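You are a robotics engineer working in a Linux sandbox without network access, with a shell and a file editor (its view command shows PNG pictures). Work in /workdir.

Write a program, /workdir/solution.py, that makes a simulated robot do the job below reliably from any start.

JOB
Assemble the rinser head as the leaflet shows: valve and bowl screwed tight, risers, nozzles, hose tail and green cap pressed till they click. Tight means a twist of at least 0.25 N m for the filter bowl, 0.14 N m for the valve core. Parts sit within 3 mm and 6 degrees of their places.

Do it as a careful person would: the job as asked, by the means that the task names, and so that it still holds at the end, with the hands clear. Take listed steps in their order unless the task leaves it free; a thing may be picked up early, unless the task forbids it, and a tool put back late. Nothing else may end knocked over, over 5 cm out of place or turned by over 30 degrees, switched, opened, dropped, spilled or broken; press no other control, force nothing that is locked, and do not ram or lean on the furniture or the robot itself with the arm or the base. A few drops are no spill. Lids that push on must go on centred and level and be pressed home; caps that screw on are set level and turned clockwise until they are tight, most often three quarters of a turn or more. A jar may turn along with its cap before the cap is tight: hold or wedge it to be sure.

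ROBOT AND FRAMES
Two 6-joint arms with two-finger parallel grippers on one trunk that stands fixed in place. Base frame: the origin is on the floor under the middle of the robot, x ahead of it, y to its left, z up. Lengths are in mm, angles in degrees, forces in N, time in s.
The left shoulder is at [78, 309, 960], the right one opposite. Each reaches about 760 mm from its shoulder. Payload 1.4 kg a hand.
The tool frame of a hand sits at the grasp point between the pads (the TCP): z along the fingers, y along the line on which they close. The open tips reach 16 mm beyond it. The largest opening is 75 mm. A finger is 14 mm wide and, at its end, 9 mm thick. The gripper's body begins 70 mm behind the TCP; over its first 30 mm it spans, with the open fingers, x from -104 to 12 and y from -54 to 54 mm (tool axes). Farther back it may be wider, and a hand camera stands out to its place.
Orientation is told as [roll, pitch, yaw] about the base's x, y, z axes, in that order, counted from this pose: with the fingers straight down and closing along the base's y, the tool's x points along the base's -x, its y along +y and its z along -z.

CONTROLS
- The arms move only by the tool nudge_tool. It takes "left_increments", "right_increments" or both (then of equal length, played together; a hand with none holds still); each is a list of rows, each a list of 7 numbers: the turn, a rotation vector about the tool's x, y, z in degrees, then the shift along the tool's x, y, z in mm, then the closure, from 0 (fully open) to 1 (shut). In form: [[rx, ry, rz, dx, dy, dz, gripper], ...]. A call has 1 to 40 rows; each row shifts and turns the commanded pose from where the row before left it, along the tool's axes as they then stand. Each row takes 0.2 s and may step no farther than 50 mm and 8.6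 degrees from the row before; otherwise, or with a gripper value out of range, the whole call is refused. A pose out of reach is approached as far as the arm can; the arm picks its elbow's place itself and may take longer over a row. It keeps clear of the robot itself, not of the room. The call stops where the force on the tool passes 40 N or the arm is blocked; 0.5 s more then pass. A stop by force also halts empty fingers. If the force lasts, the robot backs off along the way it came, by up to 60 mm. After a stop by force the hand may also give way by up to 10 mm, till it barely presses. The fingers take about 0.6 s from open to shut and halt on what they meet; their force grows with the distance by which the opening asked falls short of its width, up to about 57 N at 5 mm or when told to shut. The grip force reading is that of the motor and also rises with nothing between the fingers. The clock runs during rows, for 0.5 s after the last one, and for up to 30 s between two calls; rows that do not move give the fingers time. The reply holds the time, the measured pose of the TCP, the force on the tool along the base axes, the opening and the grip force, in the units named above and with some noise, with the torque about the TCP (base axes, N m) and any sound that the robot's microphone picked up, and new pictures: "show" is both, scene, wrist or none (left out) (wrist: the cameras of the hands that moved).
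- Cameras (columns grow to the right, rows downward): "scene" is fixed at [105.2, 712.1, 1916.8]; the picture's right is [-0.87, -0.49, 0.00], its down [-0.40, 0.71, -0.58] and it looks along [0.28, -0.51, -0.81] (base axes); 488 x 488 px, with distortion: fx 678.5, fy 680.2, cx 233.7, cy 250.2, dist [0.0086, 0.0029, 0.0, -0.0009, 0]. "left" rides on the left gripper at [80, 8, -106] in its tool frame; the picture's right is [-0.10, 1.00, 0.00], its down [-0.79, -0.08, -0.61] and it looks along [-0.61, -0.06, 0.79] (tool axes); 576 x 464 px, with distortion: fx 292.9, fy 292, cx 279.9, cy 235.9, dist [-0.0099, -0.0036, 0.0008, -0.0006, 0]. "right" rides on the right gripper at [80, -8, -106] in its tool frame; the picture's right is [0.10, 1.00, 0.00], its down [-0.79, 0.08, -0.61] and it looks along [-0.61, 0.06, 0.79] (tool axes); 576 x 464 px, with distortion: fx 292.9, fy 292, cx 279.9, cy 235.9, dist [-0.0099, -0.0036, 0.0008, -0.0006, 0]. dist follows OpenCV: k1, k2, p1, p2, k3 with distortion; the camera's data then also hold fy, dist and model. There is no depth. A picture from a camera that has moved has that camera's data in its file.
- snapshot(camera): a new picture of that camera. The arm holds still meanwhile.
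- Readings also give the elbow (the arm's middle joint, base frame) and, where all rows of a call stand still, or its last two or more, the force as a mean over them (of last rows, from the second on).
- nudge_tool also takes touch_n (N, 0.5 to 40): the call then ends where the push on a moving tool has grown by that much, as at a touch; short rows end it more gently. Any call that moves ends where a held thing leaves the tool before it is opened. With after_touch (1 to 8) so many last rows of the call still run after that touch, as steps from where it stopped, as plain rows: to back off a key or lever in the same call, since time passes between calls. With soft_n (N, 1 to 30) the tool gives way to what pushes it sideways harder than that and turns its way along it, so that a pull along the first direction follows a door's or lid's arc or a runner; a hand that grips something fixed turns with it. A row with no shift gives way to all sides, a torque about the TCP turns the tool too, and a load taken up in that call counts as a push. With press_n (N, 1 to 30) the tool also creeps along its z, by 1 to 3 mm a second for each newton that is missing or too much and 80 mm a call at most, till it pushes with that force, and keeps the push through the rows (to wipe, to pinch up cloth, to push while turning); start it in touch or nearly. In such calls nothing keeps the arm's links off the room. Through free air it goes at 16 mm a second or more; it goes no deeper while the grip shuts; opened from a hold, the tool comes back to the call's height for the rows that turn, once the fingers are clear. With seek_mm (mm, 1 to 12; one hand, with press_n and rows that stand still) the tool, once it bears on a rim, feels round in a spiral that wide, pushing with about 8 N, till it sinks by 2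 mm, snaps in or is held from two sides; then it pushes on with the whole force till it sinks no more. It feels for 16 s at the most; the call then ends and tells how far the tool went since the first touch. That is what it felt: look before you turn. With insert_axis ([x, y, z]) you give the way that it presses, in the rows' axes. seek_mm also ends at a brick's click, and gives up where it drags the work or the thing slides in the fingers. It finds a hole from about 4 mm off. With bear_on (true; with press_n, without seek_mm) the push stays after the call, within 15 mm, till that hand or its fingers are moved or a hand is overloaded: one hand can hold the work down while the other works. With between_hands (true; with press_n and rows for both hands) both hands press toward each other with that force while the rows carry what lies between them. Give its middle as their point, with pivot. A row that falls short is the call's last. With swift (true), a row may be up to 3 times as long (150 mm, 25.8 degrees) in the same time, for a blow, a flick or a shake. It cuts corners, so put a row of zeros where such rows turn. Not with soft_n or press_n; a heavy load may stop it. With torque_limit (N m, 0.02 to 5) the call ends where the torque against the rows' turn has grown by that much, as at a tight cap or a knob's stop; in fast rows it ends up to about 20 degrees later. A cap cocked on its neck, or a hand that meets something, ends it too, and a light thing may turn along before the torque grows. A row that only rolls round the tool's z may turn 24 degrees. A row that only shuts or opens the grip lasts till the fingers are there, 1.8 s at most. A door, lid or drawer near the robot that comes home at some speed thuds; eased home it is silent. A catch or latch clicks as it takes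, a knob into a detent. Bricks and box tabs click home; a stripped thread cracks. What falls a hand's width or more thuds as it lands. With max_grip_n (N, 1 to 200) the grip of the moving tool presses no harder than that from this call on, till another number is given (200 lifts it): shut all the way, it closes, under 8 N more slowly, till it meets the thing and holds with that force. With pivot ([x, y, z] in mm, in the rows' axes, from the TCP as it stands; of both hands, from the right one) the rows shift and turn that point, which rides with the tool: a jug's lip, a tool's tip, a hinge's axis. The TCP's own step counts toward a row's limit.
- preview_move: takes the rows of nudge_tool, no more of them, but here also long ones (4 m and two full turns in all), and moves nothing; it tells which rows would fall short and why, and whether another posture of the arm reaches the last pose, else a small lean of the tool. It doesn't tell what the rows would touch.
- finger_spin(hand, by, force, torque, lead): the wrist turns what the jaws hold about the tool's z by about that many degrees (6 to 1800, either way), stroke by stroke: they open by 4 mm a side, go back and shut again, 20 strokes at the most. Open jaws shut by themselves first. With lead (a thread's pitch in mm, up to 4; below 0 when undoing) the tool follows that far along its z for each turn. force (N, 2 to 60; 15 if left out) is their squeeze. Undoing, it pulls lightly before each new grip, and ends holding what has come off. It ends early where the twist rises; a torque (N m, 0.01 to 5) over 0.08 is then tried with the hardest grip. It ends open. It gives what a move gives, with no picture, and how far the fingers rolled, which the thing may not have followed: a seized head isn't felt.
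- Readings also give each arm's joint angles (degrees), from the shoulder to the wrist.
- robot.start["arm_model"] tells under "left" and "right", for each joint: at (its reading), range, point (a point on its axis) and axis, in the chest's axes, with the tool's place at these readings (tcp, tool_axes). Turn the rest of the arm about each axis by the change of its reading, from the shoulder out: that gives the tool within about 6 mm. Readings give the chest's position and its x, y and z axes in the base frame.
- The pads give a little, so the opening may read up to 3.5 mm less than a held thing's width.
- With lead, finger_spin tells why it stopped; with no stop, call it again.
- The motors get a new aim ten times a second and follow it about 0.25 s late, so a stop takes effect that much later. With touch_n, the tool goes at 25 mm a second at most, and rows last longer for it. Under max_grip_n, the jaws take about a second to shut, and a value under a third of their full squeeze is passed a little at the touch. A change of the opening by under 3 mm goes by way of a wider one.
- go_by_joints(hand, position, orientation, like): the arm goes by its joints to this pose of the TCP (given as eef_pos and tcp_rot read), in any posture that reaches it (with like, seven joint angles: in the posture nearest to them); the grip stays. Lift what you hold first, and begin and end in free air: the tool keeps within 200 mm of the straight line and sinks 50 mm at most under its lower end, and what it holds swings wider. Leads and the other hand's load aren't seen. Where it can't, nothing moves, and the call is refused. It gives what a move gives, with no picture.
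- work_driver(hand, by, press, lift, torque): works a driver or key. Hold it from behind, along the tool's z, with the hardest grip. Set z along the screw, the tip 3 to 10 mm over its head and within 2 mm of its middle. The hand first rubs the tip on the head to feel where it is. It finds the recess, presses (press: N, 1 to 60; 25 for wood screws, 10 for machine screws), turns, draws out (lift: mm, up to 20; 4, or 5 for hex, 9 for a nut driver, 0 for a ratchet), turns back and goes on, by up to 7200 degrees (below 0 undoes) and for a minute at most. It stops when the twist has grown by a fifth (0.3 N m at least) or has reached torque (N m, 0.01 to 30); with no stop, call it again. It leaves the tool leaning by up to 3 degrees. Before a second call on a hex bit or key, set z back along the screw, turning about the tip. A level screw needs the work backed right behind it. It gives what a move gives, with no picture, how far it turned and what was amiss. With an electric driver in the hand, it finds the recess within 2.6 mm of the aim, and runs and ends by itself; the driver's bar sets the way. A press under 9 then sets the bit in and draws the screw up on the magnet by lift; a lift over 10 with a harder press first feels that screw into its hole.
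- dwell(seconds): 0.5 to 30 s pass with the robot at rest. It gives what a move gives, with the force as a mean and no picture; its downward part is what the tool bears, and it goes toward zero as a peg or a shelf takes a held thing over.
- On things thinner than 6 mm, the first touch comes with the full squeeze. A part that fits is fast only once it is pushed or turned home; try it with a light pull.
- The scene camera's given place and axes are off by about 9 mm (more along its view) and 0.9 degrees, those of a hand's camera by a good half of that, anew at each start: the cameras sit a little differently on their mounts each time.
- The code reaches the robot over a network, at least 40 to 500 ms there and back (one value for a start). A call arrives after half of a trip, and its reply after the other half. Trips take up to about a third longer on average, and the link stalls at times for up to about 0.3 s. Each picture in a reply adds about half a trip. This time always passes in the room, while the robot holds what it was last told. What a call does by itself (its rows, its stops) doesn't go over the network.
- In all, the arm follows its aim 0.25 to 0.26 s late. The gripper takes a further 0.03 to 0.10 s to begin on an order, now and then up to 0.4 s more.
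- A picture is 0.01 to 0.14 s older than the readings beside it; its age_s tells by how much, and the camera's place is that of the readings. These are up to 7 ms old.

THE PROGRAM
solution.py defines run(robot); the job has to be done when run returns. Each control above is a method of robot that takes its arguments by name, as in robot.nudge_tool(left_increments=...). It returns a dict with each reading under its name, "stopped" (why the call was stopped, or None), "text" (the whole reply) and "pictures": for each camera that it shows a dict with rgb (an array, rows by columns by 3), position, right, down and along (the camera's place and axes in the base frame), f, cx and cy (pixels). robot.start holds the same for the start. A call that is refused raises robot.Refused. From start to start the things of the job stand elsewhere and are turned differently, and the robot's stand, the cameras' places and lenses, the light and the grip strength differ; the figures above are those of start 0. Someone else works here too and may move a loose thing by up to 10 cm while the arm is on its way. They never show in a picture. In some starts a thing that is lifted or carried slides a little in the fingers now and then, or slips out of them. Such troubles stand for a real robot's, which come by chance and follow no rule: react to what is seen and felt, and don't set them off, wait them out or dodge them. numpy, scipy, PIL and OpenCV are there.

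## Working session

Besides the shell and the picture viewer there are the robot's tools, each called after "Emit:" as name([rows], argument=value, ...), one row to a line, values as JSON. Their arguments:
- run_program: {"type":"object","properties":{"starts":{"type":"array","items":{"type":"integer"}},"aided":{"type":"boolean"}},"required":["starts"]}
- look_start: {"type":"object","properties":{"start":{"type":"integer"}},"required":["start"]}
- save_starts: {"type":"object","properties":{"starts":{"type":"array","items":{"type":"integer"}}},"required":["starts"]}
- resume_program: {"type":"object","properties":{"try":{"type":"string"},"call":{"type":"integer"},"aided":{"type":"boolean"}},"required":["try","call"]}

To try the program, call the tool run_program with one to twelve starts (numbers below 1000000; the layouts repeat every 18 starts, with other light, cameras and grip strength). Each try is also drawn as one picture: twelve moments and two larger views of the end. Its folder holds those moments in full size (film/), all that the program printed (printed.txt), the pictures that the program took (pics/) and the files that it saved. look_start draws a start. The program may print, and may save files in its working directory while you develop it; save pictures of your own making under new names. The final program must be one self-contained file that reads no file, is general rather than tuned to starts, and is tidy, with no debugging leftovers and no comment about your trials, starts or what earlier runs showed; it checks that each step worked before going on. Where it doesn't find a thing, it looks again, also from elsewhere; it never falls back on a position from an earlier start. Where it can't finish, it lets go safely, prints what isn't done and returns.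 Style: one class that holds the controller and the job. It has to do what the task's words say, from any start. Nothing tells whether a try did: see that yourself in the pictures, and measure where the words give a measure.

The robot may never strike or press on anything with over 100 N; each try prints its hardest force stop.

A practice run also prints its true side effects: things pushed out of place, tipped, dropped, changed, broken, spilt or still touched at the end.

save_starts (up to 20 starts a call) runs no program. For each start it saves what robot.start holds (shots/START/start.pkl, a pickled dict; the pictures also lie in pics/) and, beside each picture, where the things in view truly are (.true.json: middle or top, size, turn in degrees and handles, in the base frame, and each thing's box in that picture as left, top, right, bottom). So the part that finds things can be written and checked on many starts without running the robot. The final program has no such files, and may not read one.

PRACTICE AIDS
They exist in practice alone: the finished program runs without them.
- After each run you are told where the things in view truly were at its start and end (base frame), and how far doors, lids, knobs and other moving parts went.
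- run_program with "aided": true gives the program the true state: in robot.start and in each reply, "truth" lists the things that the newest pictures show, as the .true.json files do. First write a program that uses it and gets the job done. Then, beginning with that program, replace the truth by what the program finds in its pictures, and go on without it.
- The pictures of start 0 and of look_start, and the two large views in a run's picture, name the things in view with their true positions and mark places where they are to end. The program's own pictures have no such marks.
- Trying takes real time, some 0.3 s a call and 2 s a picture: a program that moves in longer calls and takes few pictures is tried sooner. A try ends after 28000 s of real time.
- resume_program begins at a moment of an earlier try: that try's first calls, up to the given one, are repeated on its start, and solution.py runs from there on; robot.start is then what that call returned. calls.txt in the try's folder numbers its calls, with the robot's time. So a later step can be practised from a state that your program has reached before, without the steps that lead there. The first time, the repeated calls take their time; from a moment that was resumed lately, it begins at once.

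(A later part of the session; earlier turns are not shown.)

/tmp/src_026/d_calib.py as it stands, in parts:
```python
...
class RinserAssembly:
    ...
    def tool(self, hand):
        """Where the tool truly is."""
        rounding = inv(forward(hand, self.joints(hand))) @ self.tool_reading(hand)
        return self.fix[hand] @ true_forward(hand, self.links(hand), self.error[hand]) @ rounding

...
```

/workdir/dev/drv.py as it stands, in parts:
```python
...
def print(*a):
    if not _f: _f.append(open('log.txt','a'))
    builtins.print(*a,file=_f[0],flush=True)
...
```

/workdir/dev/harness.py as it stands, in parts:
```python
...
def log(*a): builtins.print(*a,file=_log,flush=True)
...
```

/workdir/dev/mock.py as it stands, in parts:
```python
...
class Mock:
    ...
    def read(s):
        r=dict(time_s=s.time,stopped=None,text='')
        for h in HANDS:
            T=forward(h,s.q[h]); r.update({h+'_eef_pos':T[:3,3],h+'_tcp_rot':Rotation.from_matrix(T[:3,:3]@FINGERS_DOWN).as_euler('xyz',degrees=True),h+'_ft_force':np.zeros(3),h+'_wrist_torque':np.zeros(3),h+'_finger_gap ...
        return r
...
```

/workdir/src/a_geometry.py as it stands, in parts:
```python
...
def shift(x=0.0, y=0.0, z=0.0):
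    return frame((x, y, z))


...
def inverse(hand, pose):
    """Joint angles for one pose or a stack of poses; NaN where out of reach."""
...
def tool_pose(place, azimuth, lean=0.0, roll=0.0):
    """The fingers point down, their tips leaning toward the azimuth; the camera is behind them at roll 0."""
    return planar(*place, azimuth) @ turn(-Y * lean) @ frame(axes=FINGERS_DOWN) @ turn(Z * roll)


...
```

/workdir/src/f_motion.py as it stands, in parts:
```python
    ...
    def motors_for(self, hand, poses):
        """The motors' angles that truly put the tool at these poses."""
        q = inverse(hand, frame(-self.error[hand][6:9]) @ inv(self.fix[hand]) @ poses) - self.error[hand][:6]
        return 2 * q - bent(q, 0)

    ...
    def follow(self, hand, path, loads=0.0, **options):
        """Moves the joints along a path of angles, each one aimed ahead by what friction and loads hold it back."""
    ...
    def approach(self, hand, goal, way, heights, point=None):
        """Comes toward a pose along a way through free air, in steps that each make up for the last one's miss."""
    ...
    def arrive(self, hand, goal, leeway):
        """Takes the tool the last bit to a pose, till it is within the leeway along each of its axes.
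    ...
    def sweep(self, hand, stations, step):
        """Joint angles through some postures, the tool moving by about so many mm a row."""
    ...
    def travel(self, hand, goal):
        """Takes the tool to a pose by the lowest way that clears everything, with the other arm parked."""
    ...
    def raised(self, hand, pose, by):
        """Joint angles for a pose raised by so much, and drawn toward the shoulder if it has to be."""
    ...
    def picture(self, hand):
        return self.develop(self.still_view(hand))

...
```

```bash
cd /workdir; cat dev/exp_now.py dev/exp.py dev/exp_full.py dev/mock.py dev/harness.py dev/boot.py dev/ed.py; sed -n 254,266p src/h_job.py
```

```text
def probe(J,hand,goal,label):
    J.travel(hand,shift(z=45)@goal); ok=J.take_bearings(J.picture(hand))
    J.approach(hand,goal,Z,(25,12,4)); zs=[]
    for _ in range(30):
        J.follow(hand,[J.posture[hand]-2.5*J.steering(hand,np.zeros(3),J.posture[hand])[:,2]]); zs.append(J.tool(hand)[2,3])
        if len(zs)>3 and zs[-4]-zs[-1]<1.3: break
    T=J.tool(hand); M=J.landmarks['manifold'].pose
    log('PROBE',label,ok,'lean %.1f'%(np.degrees(np.arccos(-T[2,2]))*np.sign(T[2,0])),'h %.1f'%(T[2,3]-TABLE),np.round(np.array(zs[-6:])-TABLE,1),'F',J.reading[hand+'_ft_force'],'T',(T[:3,:3].T@J.reading[hand+'_wrist_torque']).round(2),'edge',apply(inv(T)@M,[apply(inv(M),T[:3,3])[0],np.sign(apply(inv(M),T[:3,3])[1])*75,DECK]).round(1))
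    J.push(hand,np.zeros(3),(1,0),1); J.follow(hand,J.sweep(hand,[J.posture[hand],J.raised(hand,T,40)],12))
def experiment(robot):
    J=begin(robot); M=J.landmarks['manifold'].pose; relief=J.relief()
    if START in (3,9):
        hand='right'; J.gap[hand]=20.
        for lean in ((0,30,35,40,45,50,60) if START==3 else (0,33,38,43,-45,-52,-58)):
            best=None
            for x,y,az in itertools.product(range(380,600,30),range(-460,0,30),range(-90,270,30)):
                T=tool_pose((x,y,TABLE),az,lean); P=apply(T,hand_at(30)); back=apply(T,[[-104,0,-48],[-82,0,-38]]); h=TABLE-min(P[:,2].min(),back[:,2].min())+3; T=shift(z=h)@T
                m=joint_margin(J.motors_for(hand,np.array([T,shift(z=45)@T,shift(z=-20)@T]))).min()
                low=P[P[:,2]+h<TABLE+55]
                if m>6 and heights_on(relief,low)[:,2].max()<TABLE+1 and inland_at(J.inland,low).min()>10 and room_on(relief,T[None],hand_at(30)[P[:,2]+h>=TABLE+55],0)[0]>25:
                    c=min(m,20)-norm(T[:2,3]-M[:2,3])/20
                    if best is None or c>best[0]: best=(c,T)
            if best: probe(J,hand,best[1],f'table {lean}')
            else: log('no place',lean)
    elif START in (0,13):
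        hand='right'; J.gap[hand]=20.; lean=30 if START==0 else 24
        for d in (12,22,34,48,62,78):
            best=None
            for side,x in itertools.product((1,-1),(-90,-30,0,20)):
                for az in (90,-90):
                    T=M@tool_pose((x,side*(75+d),DECK+22),az,lean)
                    if abs(apply(inv(M)@T,[-50,0,0])[1])>75+d: continue
                    m=joint_margin(J.motors_for(hand,np.array([T,shift(z=45)@T,shift(z=-25)@T]))).min()
                    c=min(m,15)+min(room_on(J.relief([J.landmarks['manifold']]),(shift(z=-22)@T)[None],hand_at(30),0)[0],8)*3+side
                    if m>2 and (best is None or c>best[0]): best=(c,T)
            if best: probe(J,hand,best[1],f'edge {d}')
            else: log('no place',d)
    else:
        for p in sorted(J.loose(),key=lambda p:-middle_of(p)[0]-60*(p.kind in('nozzle','seal'))):
            if J.reading['time_s']>330: break
            if p.kind=='bar' or p.pose[2,2]<.99: continue
            try:
                m=J.move_toward(p,next(s for s in LEAFLET if s.kind==p.kind))
                if not m: continue
                log('MOVE',p.kind,m.hand,'to',0,'>',0,J.motors_for(m.hand,m.pick).round()); at=p.pose
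                if J.pick(m): J.put(m.hand,J.rested(p.kind,at))
            except Setback as e: log('SETBACK',e)
    log('END')
START=int(os.getcwd().split('start')[-1].split('_')[0])
MAXSB=6
class Abort(Exception): pass
def tru(J,kind,near):
    T=[t for t in J.robot.last.get('truth') or [] if KIND.get(t['name'])==kind]
    if not T: return None
    return min(T,key=lambda t:norm(near-np.array(t['centre'])))
def say(J,part,label,*more):
    t=tru(J,part.kind,middle_of(part)); M=tru(J,'manifold',np.zeros(3))
    if t is None: return log('  ##',label,part.kind,middle_of(part).round(1),*more)
    c=np.array(t['centre'])
    rel=(apply(inv(upright(M)),c)-Z*(DECK+HEIGHT[part.kind]/2)).round(1) if M and norm(c-M['centre'])<170 else ''
    log('  ##',label,part.kind,'err',(middle_of(part)-c).round(1),'tilt %.1f/%d'%(angle_between(part.pose[:3,2],Z),t['tilt']),'yaw',t['yaw'],rel,*more)
class Dev(RinserAssembly):
    def play(s,hand,aims,**o):
        a=s.aim[hand]
        try: return super().play(hand,aims,**o)
        finally:
            fn=sys._getframe(1); chain=[]
            while fn and len(chain)<5: chain.append(fn.f_code.co_name); fn=fn.f_back
            with open('calls.pkl','ab') as f: pickle.dump(dict(n=s.robot.n,hand=hand,aims=np.array([a,*aims]),q=s.joints(hand),tool=s.tool_reading(hand),F=s.reading[hand+'_ft_force'],T=s.reading[hand+'_wrist_torque'],chain=chain,t=s.reading['time_s'],held=s.held[hand] and s.held[hand].kind,stop=s.reading['stopped'],post=np.array(s.posture[hand]),bias=np.array(s.bias[hand]),sense=np.array(s.sense[hand]),true=s.tool(hand)),f)
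    def learn(s,hand,point,meant,share=.8):
        try: return super().learn(hand,point,meant,share)
        except Setback: log('  MISS',meant-apply(s.tool(hand),point),'q',s.joints(hand),'post',s.posture[hand],'F',s.reading[hand+'_ft_force']); raise
    def picture(s,hand):
        s._v=super().picture(hand); return s._v
    def take_bearings(s,view,kinds=LANDMARKS):
        a=s.tool(view.hand)[:3,3]; ok=super().take_bearings(view,kinds); log('  bearings',ok,(s.tool(view.hand)[:3,3]-a).round(1))
        if not ok and len(kinds)==1: save_view(s,view,[('manifold',s.landmarks['manifold'].pose)],'nobear')
        return ok
    def track(s,part,view):
        a=middle_of(part); c=super().track(part,view); say(s,part,'track',(middle_of(part)-a).round(1),'same' if c is not None else 'LOST' if part.lost else 'OTHER')
        save_view(s,view,[(part.kind,part.pose)],'look '+part.kind); return c
    def see_in_hand(s,view):
        p=s.held[view.hand]; b=p.in_hand; f=super().see_in_hand(view); d=untwist(p.in_hand@inv(b))
        p.kind=='nozzle' and s.robot.verbose and log('tipz',(inv(p.in_hand)@[0,0,14.5,1])[:3].round(1)); say(s,p,'held','d',d[[0,1,2,4]].round(1),'q %.2f s %.2f'%(f.quality,f.score)); save_view(s,view,[(p.kind,p.pose)],'held '+p.kind); return f
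    def see_seat(s,view,step):
        P=super().see_seat(view,step); M=s.landmarks['manifold'].pose
        if P is not M: log('  seat',(apply(inv(M)@P,step.place)-step.place).round(1))
        return P
    def see_fitted(s,part,view):
        r=super().see_fitted(part,view); say(s,part,'FITTED','rise',r and round(r,1),'clicks',s.clicks); save_view(s,view,[(part.kind,part.pose)],'fitted '+part.kind); return r
    def notice_gaps(s,view):
        super().notice_gaps(view)
        for p in s.parts:
            if p.lost: say(s,p,'GAP')
    def next_move(s,step):
        m=super().next_move(step); d=lambda T:f"{np.degrees(np.arccos(-T[2,2]*.999999))*np.sign(T[2,0]):.0f}"
        log('MOVE',m.part.kind,m.hand,'final' if m.final else 'to %s'%m.place[:3,3].round(),d(m.pick),'>',d(m.place@m.grasp.pose),'cost %.0f'%m.cost,'t',s.reading['time_s']); return m
    def foot(s,hand,point=None,line=None):
        if point is None: point,line=s.held[hand].in_hand[:3,3],s._m
        return str((apply(s.tool(hand),point)-line).round(1)).replace('  ',' ').replace('[ ','[').replace(' ]',']')
    def dip(s,hand,goal,heights):
        super().dip(hand,goal,heights); s._d.append(s.foot(hand))
    def lower(s,hand,point,most):
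        n=s.robot.n; a=apply(s.tool(hand),point); super().lower(hand,point,most); s._low=f'low {2*(s.robot.n-n)}:{s.foot(hand,point,a)}'
        if hasattr(s,'_d'): s._d.append(s._low)
    def try_seat(s,hand,step,goal,enough):
        s._d=[]; s._m=apply(goal,s.held[hand].in_hand[:3,3]); r=None
        try: r=super().try_seat(hand,step,goal,enough); return r
        finally: log('  TRY',step.kind,r,'n',sum(d[0]=='[' for d in s._d)-1,*s._d[-3 if 'press' not in s._d[-1] else -4:],'clicks',s.clicks); del s._d
    def press(s,hand,point,line,brace,most,clicks):
        n=s.robot.n; super().press(hand,point,line,brace,most,clicks); t=f'press {3+2.5*(s.robot.n-n-1)} {s.foot(hand,point,line)}'
        s._d.append(t) if hasattr(s,'_d') else log('  ',s._low,t,'clicks',s.clicks,'/',clicks)
    def arrive(s,hand,goal,near):
        n=s.robot.n; r=super().arrive(hand,goal,near); log('  arrive',s.robot.n-n,s.foot(hand,np.zeros(3),goal[:3,3])); return r
    def poke(s,part,most):
        log('POKE',part.kind,part.seat[0],most); super().poke(part,most)
    def stroke_for(s,part):
        r=super().stroke_for(part); log('STROKE',r[0],len(r[2])*STROKE_STEP,'lean',angle_between(-r[2][0][:3,2],Z).round(),r[1].pose[:3,3]); return r
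    def stroke(s,hand,tools,strains):
        n=s.robot.n; off=(s.tool(hand)-tools[0])[:3,3].round(1); r=super().stroke(hand,tools,strains); log('  stroke',s.held[hand].turned,'off',off,'calls',s.robot.n-n,np.round(strains,2),r); return r
    def advance(s,step):
        try: return super().advance(step)
        except Setback as e:
            log('SETBACK',e,'|',' '.join(f.name for f in traceback.extract_tb(e.__traceback__)[2:])); s._sb=getattr(s,'_sb',0)+1
            if s._sb>=MAXSB or 'nowhere' in str(e): raise Abort()
            raise
    def look_for(s,kind,near=None):
        log('LOOKFOR',kind,near); r=super().look_for(kind,near); r and say(s,s.parts[-1],'found'); return r
    def __getstate__(s): return {}
def begin(robot):
    J=Dev(robot); robot.verbose=0
    if restore(J) is None:
        views=J.survey()
        for kind,count in PARTS.items(): J.parts+=J.search(kind,views,count)
        log('FOUND',len(J.parts),[(p.kind,round(angle_between(p.pose[:3,2],Z))) for p in J.parts if p.pose[2,2]<.999])
        for s in J.sightings: slim(s.view,{})
        J.sightings=[]; mark(J,'survey',views=views); del views
    else:
        for p in J.fitted(): p.step=next(t for t in LEAFLET if t.kind==p.kind and norm(t.place-p.step.place)<1e-6)
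    return J
def mark(J,name,**extra):
    J.play('right',[J.aim['right']]); J.__dict__.pop('_v',0); checkpoint(J,name,**extra)
exec(open('/workdir/dev/exp_now.py').read())
def experiment(robot):
    J=begin(robot)
    try:
        for i,step in enumerate(LEAFLET):
            if any(p.step is step and (step.manner!='screw' or p.tight) for p in J.fitted()): continue
            J.carry_out(step); mark(J,f'step {i}')
    except Setback as e: log('GAVE UP',e)
    except Abort: log('ABORT'); return
    J.finish(); log('END clicks',J.clicks,'t',J.reading['time_s'])
"smoke test of motion experiments: python3 dev/mock.py (kinematic arm with deadband and tolerant IK)"
import os; os.makedirs('/tmp/mock_start3',exist_ok=True); os.chdir('/tmp/mock_start3'); open('log.txt','w')
exec(open('/workdir/dev/harness.py').read())
class Mock:
    class Refused(Exception): pass
    def __init__(s):
        s.q={h:inverse(h,PARK[h]) for h in HANDS}; s.t=dict(s.q); s.aim=dict(PARK); s.time=0; s.start=s.read()
    def read(s):
        r=dict(time_s=s.time,stopped=None,text='')
        for h in HANDS:
            T=forward(h,s.q[h]); r.update({h+'_eef_pos':T[:3,3],h+'_tcp_rot':Rotation.from_matrix(T[:3,:3]@FINGERS_DOWN).as_euler('xyz',degrees=True),h+'_ft_force':np.zeros(3),h+'_wrist_torque':np.zeros(3),h+'_finger_gap':30,h+'_finger_force':0,h+'_joint angles':np.insert(s.q[h],2,0)})
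        return r
    def go_by_joints(s,hand,position,orientation,like):
        h=hand; s.aim[h]=frame(position,Rotation.from_euler('xyz',orientation,degrees=True).as_matrix()@FINGERS_DOWN); s.t[h]=inverse(h,s.aim[h])
        s.q[h]=np.clip(s.q[h],s.t[h]-JOINT_LAG*1.1,s.t[h]+JOINT_LAG*.9); return s.read()
    def nudge_tool(s,**k):
        for h in HANDS:
            for row in k.get(h+'_increments',[]):
                assert norm(row[:3])<=8.6 and norm(row[3:6])<=50
                st=np.roll(row[:6],3)
                for f in (.5,1):
                    A=s.aim[h]@twist(st*f)
                    for _ in range(30):
                        e,Jm=slopes_of(lambda c:untwist(inv(A)@forward(h,s.t[h]+c))*np.r_[[1e-3]*3,[np.pi/180]*3],6); Jm=Jm*180/np.pi
                        if norm(e[:3])<1e-3 and norm(e[3:])<.008: break
                        s.t[h]=s.t[h]-np.degrees(Jm.T@np.linalg.solve(Jm@Jm.T+.01*np.eye(6),e))
                    s.q[h]=np.clip(s.q[h],s.t[h]-JOINT_LAG*1.1,s.t[h]+JOINT_LAG*.9)
                s.aim[h]=A; s.time+=.2
        s.time+=.7; return s.read()
run(Mock()); print(open('log.txt').read()[-3000:])
exec(open('/workdir/dev/boot.py').read())
import builtins,traceback,copy
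_log=open('log.txt','a')
def log(*a): builtins.print(*a,file=_log,flush=True)
STD=('eef_pos','tcp_rot','ft_force','mean force','wrist_torque','finger_gap','finger_force','joint angles','elbow','joints allow','chest ','time_s','stops so far')
class Proxy:
    def __init__(s,robot): s.r=robot; s.start=robot.start; s.Refused=robot.Refused; s.n=0; s.J=None; s.truth={}; s.note(robot.start); s.last=robot.start; s.verbose=1
    def note(s,r):
        for t in r.get('truth') or []: pass
        if r.get('truth'): s.seen=r['truth']
    def __getattr__(s,name):
        f=getattr(s.r,name)
        def call(**k):
            r=f(**k); s.n+=1; s.note(r)
            h=k.get('hand') or ('left' if 'left_increments' in k else 'right')
            if name=='preview_move': log(f'[{s.n}] preview',r['text']); return r
            s.last=r; fn=sys._getframe(1); chain=[]
            while fn and len(chain)<4:
                if fn.f_code.co_name not in('play','follow','call','run','<module>'): chain.append(fn.f_code.co_name)
                fn=fn.f_back
            ex=[l for l in r['text'].split('\n') if l.strip() and not any(x in l[:25] for x in STD) and not l.startswith('truth')]
            opts={a:b for a,b in k.items() if not a.endswith('increments') and a not in('hand','show')}
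            rows=len(k.get(h+'_increments',[]))
            if s.verbose or (r['stopped'] and 'torque' not in r['stopped']) or any('heard' in e for e in ex): log(f"[{s.n}] {r['time_s']} {'<'.join(chain[:2])} {h[0]}{rows} {opts or ''} F={r[h+'_ft_force']} g={r[h+'_finger_gap']}/{r[h+'_finger_force']}",*([e[:300] for e in ex] or [r['stopped'] or '']))
            return r
        return call
def keyof(r): return np.r_[r['time_s'],r['left_eef_pos'],r['right_eef_pos']]
def slim(o,seen):
    "drops big arrays from views"
    if isinstance(o,Record) and hasattr(o,'rgb') and id(o) not in seen:
        seen[id(o)]=(o,{k:o.__dict__.pop(k) for k in('colours','bench','clear','edges') if k in o.__dict__})
def checkpoint(J,name,**extra):
    seen={}
    for v in [s.view for s in J.sightings]+list(extra.get('views',[]))+list(getattr(J,'views',[])): slim(v,seen)
    d={k:v for k,v in J.__dict__.items() if k not in('robot','reading')}
    f=f'/workdir/cache/ck/{os.path.basename(os.getcwd())}_{J.robot.n}_{os.getpid()}'
    pickle.dump((d,extra,J.robot.n),open(f+'.pkl','wb')); np.save(f+'.npy',keyof(J.reading))
    for o,kept in seen.values(): o.__dict__.update(kept)
    log(f'CHECKPOINT {name} call {J.robot.n}')
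def restore(J):
    if J.reading['time_s']==0: return None
    fs=sorted(glob.glob('/workdir/cache/ck/*.npy'),key=lambda f:(norm(np.load(f)-keyof(J.reading)).round(1),-os.path.getmtime(f)))
    d,extra,n=pickle.load(open(fs[0][:-4]+'.pkl','rb')); log('RESTORED',fs[0],norm(np.load(fs[0])-keyof(J.reading)))
    J.__dict__.update(d); J.robot.n=n
    for v in getattr(J,'views',[]): e=v.eye; J.develop(v); v.eye=e; v.bench=over_bench(v,J.inland)
    return extra
def truth_pose(t):
    k=KIND[t['name']]
    if t['tilt']<1: return upright(t)
    return frame(t['centre'])@turn(Z*t['yaw'])@turn(Y*t['tilt'])@shift(z=-HEIGHT[k]/2)
_shots=[0]
def save_view(J,v,things=(),label='',z=1.5,box=None):
    _shots[0]+=1; name=f'{J.robot.n:04d}_{label}'.replace(' ','_')
    os.makedirs('my',exist_ok=True)
    cv2.imwrite(f'my/{name}.jpg',overlay(v,things,z,box,1.2,name)[...,::-1])
    d={k:x for k,x in v.__dict__.items() if k not in('colours','bench','clear','rgb','edges')}
    pickle.dump((d,cv2.imencode('.png',v.rgb)[1],list(things),J.mount(v.hand),J.cloth[v.hand],J.robot.last.get('truth')),open(f'my/{name}.pkl','wb'))
exec(open('/workdir/dev/exp.py').read())
def run(robot):
    t0=time.process_time()
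    try: experiment(Proxy(robot))
    except Exception: log(traceback.format_exc()); print('EXC')
    import resource; log('cpu',round(time.process_time()-t0),'rss',resource.getrusage(0).ru_maxrss//1024)
import sys,os; sys.path.insert(0,'/workdir/dev')
import pickle,time,glob
def assemble(): return ''.join(open(f).read() for f in sorted(glob.glob('/workdir/src/[a-z]_*.py')))
_src=assemble(); _fn=f'/tmp/rinser_{os.getpid()}.py'; open(_fn,'w').write(_src); exec(compile(_src,_fn,'exec'))
cv2.setNumThreads(1)
import vw
np.set_printoptions(precision=2,suppress=True,linewidth=200)
KIND={'rinser manifold':'manifold','bowl seal':'seal','filter cartridge':'cartridge','spray bar':'bar','filter bowl':'bowl','hose tail':'tail','valve core':'core','valve cap':'cap','riser pipe':'riser','spray nozzle':'nozzle','rinser parts board':'board'}
def runname(s): return f'00{6 if s<9 else 7}_start{s}'
def load(s):
    P=vw.pics(runname(s)); J=RinserAssembly(Record(start=P[0][3])); V=[]; T={}
    for i,c,p,r in P:
        if 'cmd' in r: J.aim={h:frame(*r['cmd'][h]) for h in HANDS}
        if c!='scene': J.reading=r; v=J.raw_view(c); v.tag=r.get('tag'); V.append(v)
        for t in r.get('truth',[]):
            if t['name'] in KIND and not any(k[0]==KIND[t['name']] and norm(np.subtract(k[1],t['centre']))<8 for k in T): T[KIND[t['name']],tuple(t['centre'])]=t
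    return J,V,[dict(t,kind=k[0]) for k,t in T.items()]
def overlay(v,things,z=2,box=None,gain=1,label=None):
    im=cv2.resize(np.clip(v.rgb*float(gain),0,255).astype(np.uint8),None,fx=z,fy=z,interpolation=cv2.INTER_CUBIC)
    for kind,pose in things:
        pts=outline(SHAPES[kind],(inv(pose)@v.eye)[:3,3])[0]
        for u in pixels_of(v,apply(pose,pts)):
            if np.abs(u).max()<2000: cv2.circle(im,tuple(np.round((u+.5)*z-.5).astype(int)),1 if z>1.5 else 0,(255,0,255),-1)
    if box is not None:
        c,w=box; u=np.round((pixels_of(v,c)+.5)*z).astype(int); im=cv2.getRectSubPix(im,(int(w*z),int(w*z)),(float(u[0]),float(u[1])))
    im=np.ascontiguousarray(im[::-1,::-1])
    if label is not None: cv2.putText(im,str(label),(3,12),0,0.45,(80,255,80),1)
    return im
def pmap(f,items):
    import multiprocessing as mp
    with mp.get_context('fork').Pool(2) as p: return p.map(f,items,1)
def upright(t): return planar(*t['centre'][:2],t['foot_top_z'][0],t['yaw'])
def tcache(s): return pickle.load(open(f'/workdir/cache/t{s}.pkl','rb'))
PAINT=dict(cloth=(60,45,60),wood=(150,120,80),grey=(110,120,130),blue=(40,100,255),brass=(255,120,0),steel=(255,0,255),black=(0,0,0),white=(255,255,255),yellow=(255,255,0),red=(255,0,0),glass=(0,200,200),green=(0,220,0),brown=(70,30,0),navy=(0,0,120))
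def painted(v): return np.clip(np.tensordot(v.colours/255,np.array([PAINT[n] for n in COLOUR],float),(0,0))*(.4+.6*v.clear[...,None]),0,255).astype(np.uint8)[::-1,::-1]
def load_shot(f,colours=False):
    d,png,things,mount,cloth,truth=pickle.load(open(f,'rb')); v=Record(**d); v.rgb=cv2.imdecode(png,1); v.clear=clear_of_gripper(v,mount); v.mount=mount; v.truth=truth
    if colours: v.colours=colour_shares(v.rgb,cloth); v.bench=over_bench(v,None); v.edges=edge_field(v.rgb)
    return v,things
import os; os.chdir('/workdir')
def sub(f,a,b):
    f=f if '/' in f else next('src/'+x for x in sorted(os.listdir('src')) if x.startswith(f))
    s=open(f).read(); assert s.count(a)==1,(f,s.count(a),a); open(f,'w').write(s.replace(a,b))
def between(f,a,b,new):
    f=f if '/' in f else next('src/'+x for x in sorted(os.listdir('src')) if x.startswith(f))
    s=open(f).read(); i=s.index(a); j=s.index(b,i+1) if b else len(s); open(f,'w').write(s[:i]+new+s[j:])
        return goal

    def dip(self, hand, goal, heights):
        """Lifts the held part and lowers it from one height over a pose to another, always in the same way.

        The joints all come from the same side each time, so friction holds them back by the same amount.
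        """
        foot = self.held[hand].in_hand[:3, 3]
        level = self.steered(hand, goal, foot, 0 * Z)
        steering = self.steering(hand, foot, level)
        top, bottom = (level + height * steering[:, 2] for height in heights)
        aside = np.eye(6)[4] * np.copysign(1.0, steering[4, 2])
        rise = heights[0] - (apply(self.pose_at(hand, self.posture[hand]), foot) - apply(goal, foot))[2]
```

```bash
cd /workdir; export OMP_NUM_THREADS=1 OPENBLAS_NUM_THREADS=1; cp dev/exp_now.py /tmp/exp_touch.py
cat > dev/exp_now.py <<'E'
def experiment(robot):
    J=Dev(robot); robot.verbose=0
    J.inland=None
    for p in ((450,-250,780),(520,-200,790),(380,-100,780)):
        g=tool_pose(p,10,10); log(J.motors_for('right',g))
        J.travel('right',shift(z=55)@g); J.approach('right',g,Z,(30,22,12,5)); J.arrive('right',g,np.array([1.6,2.2,1.8]))
E
python3 dev/mock.py; cp /tmp/exp_touch.py dev/exp_now.py; cat src/d_calib.py | sed -n 1,200p
```

```text
[ 7.4  39.09 98.33 32.52 89.55 -2.56]
  arrive 1 [0.1 0. 1.2]
[12.2  54.08 67.9  47.85 90.38  2.16]
  arrive 1 [0.2 0.1 1.3]
[ 31.19  36.25 103.39  30.98  93.58  20.9 ]
  arrive 1 [0.1 0.1 1.2]
cpu 2 rss 107

# ---------------------------------------------------------------- the controller and the job

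SIGHT_DOUBT = np.diag([0.15] * 3 + [0.003] * 3)


class RinserAssembly:
    """Finds the parts with the hand cameras and builds the rinser head from them."""

    def __init__(self, robot):
        self.robot, self.reading = robot, robot.start
        self.aim = {hand: self.tool_reading(hand) for hand in HANDS}
        self.gap = dict.fromkeys(HANDS, FULL_GAP)
        self.posture = {hand: self.joints(hand) for hand in HANDS}  # where the joints are meant to be
        self.sense = {hand: np.zeros(6) for hand in HANDS}  # the way that each joint last moved
        self.anchor = dict(self.posture)  # and where that took it
        self.bias = dict.fromkeys(HANDS, USUAL_BIAS)  # what the joints miss their aim by, hereabouts
        self.fix = dict.fromkeys(HANDS, np.eye(4))  # what the calibration is off by, hereabouts
        self.clicks = 0  # those heard to take, less those heard to let go
        self.held = dict.fromkeys(HANDS)
        self.error = {hand: np.zeros(15) for hand in HANDS}  # joint offsets, base shift, camera seat
        self.error_doubt, self.mount_seen, self.mount_told, self.cloth = {}, {}, {}, {}
        self.sightings, self.landmarks, self.parts = [], {}, []
        self.inland = None  # a map of how far each spot lies inside the table's edge

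    # ------------------------------------------------------------ calibration

    def tool_reading(self, hand):
        axes = Rotation.from_euler("xyz", self.reading[hand + "_tcp_rot"], degrees=True).as_matrix()
        return frame(self.reading[hand + "_eef_pos"], axes @ FINGERS_DOWN)

    def joints(self, hand):
        return np.delete(np.array(self.reading[hand + "_joint angles"], float), 2)

    def links(self, hand):
        return bent(self.joints(hand), inverse(hand, self.aim[hand]) - self.joints(hand))

    def tool(self, hand):
        """Where the tool truly is."""
        rounding = inv(forward(hand, self.joints(hand))) @ self.tool_reading(hand)
        return self.fix[hand] @ true_forward(hand, self.links(hand), self.error[hand]) @ rounding

    def mount(self, hand):
        return self.mount_told[hand] @ twist(self.error[hand][9:])

    def raw_view(self, hand):
        picture = self.reading["pictures"][hand]
        left, _, right = np.linalg.svd(np.array([picture["right"], picture["down"], picture["along"]], float).T)
        told = frame(picture["position"], left @ right)
        return Record(hand=hand, rgb=np.ascontiguousarray(picture["rgb"]), dist=picture["dist"], q=self.links(hand),
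                      focal=np.array([picture["f"], picture["fy"]]), centre=np.array([picture["cx"], picture["cy"]]),
                      gap=self.reading[hand + "_finger_gap"], on_tool=inv(self.tool_reading(hand)) @ told,
                      on_arm=inv(forward(hand, self.joints(hand))) @ told)

    def eye_of(self, view, change=np.zeros(15)):
        error = self.error[view.hand] + change
        return self.fix[view.hand] @ true_forward(view.hand, view.q, error) @ view.on_arm @ twist(error[9:])

    def eye_doubt(self, view):
        """Covariances of the camera's pose: from the arm's unknown error, and from the play of its joints."""
        back = inv(self.eye_of(view))
        slopes = slopes_of(lambda change: untwist(back @ self.eye_of(view, change)), 15)[1]
        play = slopes[:, :6] * JOINT_PLAY
        return slopes @ self.error_doubt[view.hand] @ slopes.T, play @ play.T + SIGHT_DOUBT

    def develop(self, view):
        """Adds to a raw view the camera's true pose, the hand's outline and the colours."""
        view.eye, view.clear = self.eye_of(view), clear_of_gripper(view, self.mount(view.hand))
        cloth, usual = cloth_colour(view), self.cloth[view.hand]
        exposure = 0 if cloth is None or np.ptp(cloth - usual) > 0.06 else np.clip((cloth - usual).mean(), -0.4, 0.4)
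        view.colours, view.edges = colour_shares(view.rgb, usual + exposure), edge_field(view.rgb)
        view.bench = over_bench(view, self.inland)
        return view

    def know_camera(self, views):
        """Learns a hand camera's seat and colour cast from its first raw views."""
        hand, first = views[0].hand, views[0].on_tool
        self.mount_told[hand] = first @ twist(np.mean([untwist(inv(first) @ view.on_tool) for view in views], 0))
        self.mount_seen[hand] = fit_mount(views, self.mount_told[hand])
        self.error[hand][9:] = self.mount_seen[hand][0]
        for view in views:
            view.eye, view.clear = self.eye_of(view), clear_of_gripper(view, self.mount(hand))
        self.cloth[hand] = np.median([c for c in map(cloth_colour, views) if c is not None], 0)
        self.adjust()

    def adjust(self):
        """One least-squares step for both arms' errors and the landmarks' poses, from all sightings."""
        size = 15 * len(HANDS) + 3 * len(LANDMARKS)
        information, pull = np.eye(size) * 1e-4, np.zeros(size)
        for k, hand in enumerate(HANDS):
            arm, seat = slice(15 * k, 15 * k + 9), slice(15 * k + 9, 15 * k + 15)
            seen, weight = self.mount_seen.get(hand, (np.zeros(6), np.eye(6)))
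            information[arm, arm] += error_prior(hand)
            information[seat, seat] += weight
            pull[arm] -= error_prior(hand) @ self.error[hand][:9]
            pull[seat] -= weight @ (self.error[hand][9:] - seen)
        for sighting in self.sightings:
            def miss(change):
                pose = self.landmarks[sighting.kind].pose @ planar(*change[15:17], 0, change[17])
                return untwist(inv(self.eye_of(sighting.view, change[:15])) @ pose @ inv(sighting.pose))

            now, slopes = slopes_of(miss, 18)
            play = slopes[:, :6] * JOINT_PLAY
            weight = inv(sighting.doubt + play @ play.T + SIGHT_DOUBT)
            if sighting.weighed:
                weight /= max(1, now @ weight @ now / 12)
            sighting.weighed = True
            index = np.r_[15 * HANDS.index(sighting.view.hand) + np.arange(15),
                          30 + 3 * LANDMARKS.index(sighting.kind) + np.arange(3)]
            information[np.ix_(index, index)] += slopes.T @ weight @ slopes
            pull[index] -= slopes.T @ weight @ now
        doubt = inv(information)
        step = doubt @ pull
        for k, hand in enumerate(HANDS):
            mine = slice(15 * k, 15 * k + 15)
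            self.error[hand], self.error_doubt[hand] = self.error[hand] + step[mine], doubt[mine, mine]
        for kind, (x, y, yaw) in zip(LANDMARKS, step[30:].reshape(-1, 3)):
            if kind in self.landmarks:
                self.landmarks[kind].pose = self.landmarks[kind].pose @ planar(x, y, 0, yaw)

    def sight(self, shape, view, guess, doubt, reaches, screens=()):
        """Measures a landmark's full pose from one view, whose own pose has that doubt."""
        return fit_shape(shape, [view], lambda x: view.eye @ twist(x) @ inv(view.eye) @ guess,
                         doubt, reaches, screens)

    def add_sighting(self, kind, view):
        """Looks for a landmark in a view, and improves the calibration if it shows well."""
        view.eye, known = self.eye_of(view), self.landmarks.get(kind)
        doubt = 4 * sum(self.eye_doubt(view))
        if known and np.trace(doubt[3:, 3:]) < 4:
            guesses = [known.pose]
        else:
            guesses = search_flat(kind, view, known and known.pose)
        guesses = [pose for pose in guesses if marks_shown(kind, view, pose) >= 4]
        doubt = doubt + np.diag([9, 9, 9, 0.1, 0.1, 0.1])
        fits = [(self.sight(SHAPES[kind], view, pose, doubt, (14, 7, 4, 3, 2)), pose) for pose in guesses]
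        if not fits:
            return
        fit, guess = max(fits, key=lambda pair: pair[0].matched)
        fit = self.sight(SHAPES[kind], view, fit.pose, [20, 20, 20, 4, 4, 4], (1.5, 1.5))
        if fit.matched > 60 and fit.quality > 0.45:
            self.landmarks.setdefault(kind, Record(kind=kind, pose=guess, lost=False))
            self.sightings.append(Record(view=view, kind=kind, pose=inv(view.eye) @ fit.pose, doubt=fit.doubt,
                                         weighed=False))
            self.adjust()

    def calibrate(self, views):
        """Finds the manifold and the board in the views and learns from them where the hands truly are."""
        def coverage(pair):
            slab = SHAPES[pair[0]][0]
            share = plan_view(pair[1], slab.colour, TABLE + slab.middle[2] + slab.half[2], 8.0)[1]
            return cv2.blur(share, (33, 33)).max() / slab.half[0] / slab.half[1]

        for kind, view in sorted(itertools.product(LANDMARKS, views), key=coverage, reverse=True):
            self.add_sighting(kind, view)
        self.adjust()
        for view in views:
            view.eye = self.eye_of(view)
            information, pull = inv(self.eye_doubt(view)[1]), np.zeros(6)
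            for sighting in (s for s in self.sightings if s.view is view):
                weight = inv(sighting.doubt + SIGHT_DOUBT)
                information += weight
                pull += weight @ untwist(inv(view.eye) @ self.landmarks[sighting.kind].pose @ inv(sighting.pose))
            view.eye = view.eye @ twist(np.linalg.solve(information, pull))
        self.map_table(views)

    def map_table(self, views):
        """Maps the table's outline from where the views agree on the cloth."""
        cloth, seen = np.sum([plan_view(view, "cloth", TABLE, 4.0)[1:] for view in views], 0)
        cloth = cv2.morphologyEx(np.uint8(cloth > 0.75 * seen), cv2.MORPH_OPEN, np.ones((5, 5)))
        table = cv2.fillConvexPoly(np.uint8(seen == 0), cv2.convexHull(cv2.findNonZero(cloth)), 1)
        self.inland = 4 * cv2.distanceTransform(table, cv2.DIST_L2, 3)
        for view in views:
            view.bench = over_bench(view, self.inland)
```

```bash
cd /workdir; python3 - <<'E'
s=open('dev/exp_now.py').read()
s=s.replace("    elif START in (0,13):","""    elif START==5:
        for k,(az,gap,ly) in enumerate(((0,20.,70),(0,60.,80),(90,20.,130),(90,70.,130),(45,50.,120))):
            J.gap['right']=gap; J.travel('right',tool_pose((430,-60,930),az))
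            J.follow('left',J.sweep('left',[J.posture['left'],J.raised('left',tool_pose((430,ly+100,960),-90,35),0),J.raised('left',tool_pose((430,ly,930),-90,40),0)],30))
            v=J.picture('left'); pickle.dump((v.rgb,v.eye,v.focal,v.centre,v.dist,J.tool('right'),J.reading['right_finger_gap']),open(f'portrait{k}.pkl','wb'))
            J.follow('left',J.sweep('left',[J.posture['left'],J.raised('left',tool_pose((430,ly+100,980),-90,35),0),J.raised('left',PARK['left'],0)],40))
    elif START in (0,13):""")
open('dev/exp_now.py','w').write(s)
E
python3 -c "
exec(open('/workdir/dev/boot.py').read())
for ly in (70,130,230): print(inverse('left',tool_pose((430,ly,930),-90,40)))
for az in (0,45,90): print(inverse('right',tool_pose((430,-60,930),az)))
"
```

```text
[ 23.02  24.74  88.97  48.12  53.73 -60.99]
[ 14.72  22.07  92.3   53.6   51.56 -71.07]
[ -0.44  22.74  90.98  66.65  50.   -90.57]
[30.08 53.55 38.01 88.45 90.   30.08]
[ 34.06  56.85  31.77  91.37  90.   -10.94]
[ 37.55  48.19  47.79  84.03  90.   -52.45]
```

```bash
cd /workdir; sed -i 's/tool_pose((430,-60,930),az)/tool_pose((385,-80,900),az)/; s/(430,ly+100,960)/(385,ly+80,940)/; s/(430,ly,930)/(385,ly-20,900)/; s/(430,ly+100,980)/(385,ly+80,960)/' dev/exp_now.py; python3 -c "
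exec(open('/workdir/dev/boot.py').read())
for ly in (50,110,210): print(inverse('left',tool_pose((385,ly,900),-90,40)))
for az in (0,45,90): print(inverse('right',tool_pose((385,-80,900),az)))
"; cat solution.py
```

```text
[ 28.6   18.83 104.71  34.58  55.64 -54.56]
[ 19.83  15.1  109.04  39.97  52.79 -64.79]
[  3.03  14.27 109.44  53.75  50.07 -86.05]
[30.78 37.17 73.45 69.37 90.   30.78]
[35.2  38.74 70.87 70.39 90.   -9.8 ]
[ 39.13  34.49  77.79  67.72  90.   -50.87]
exec(open('/workdir/dev/harness.py').read())
```

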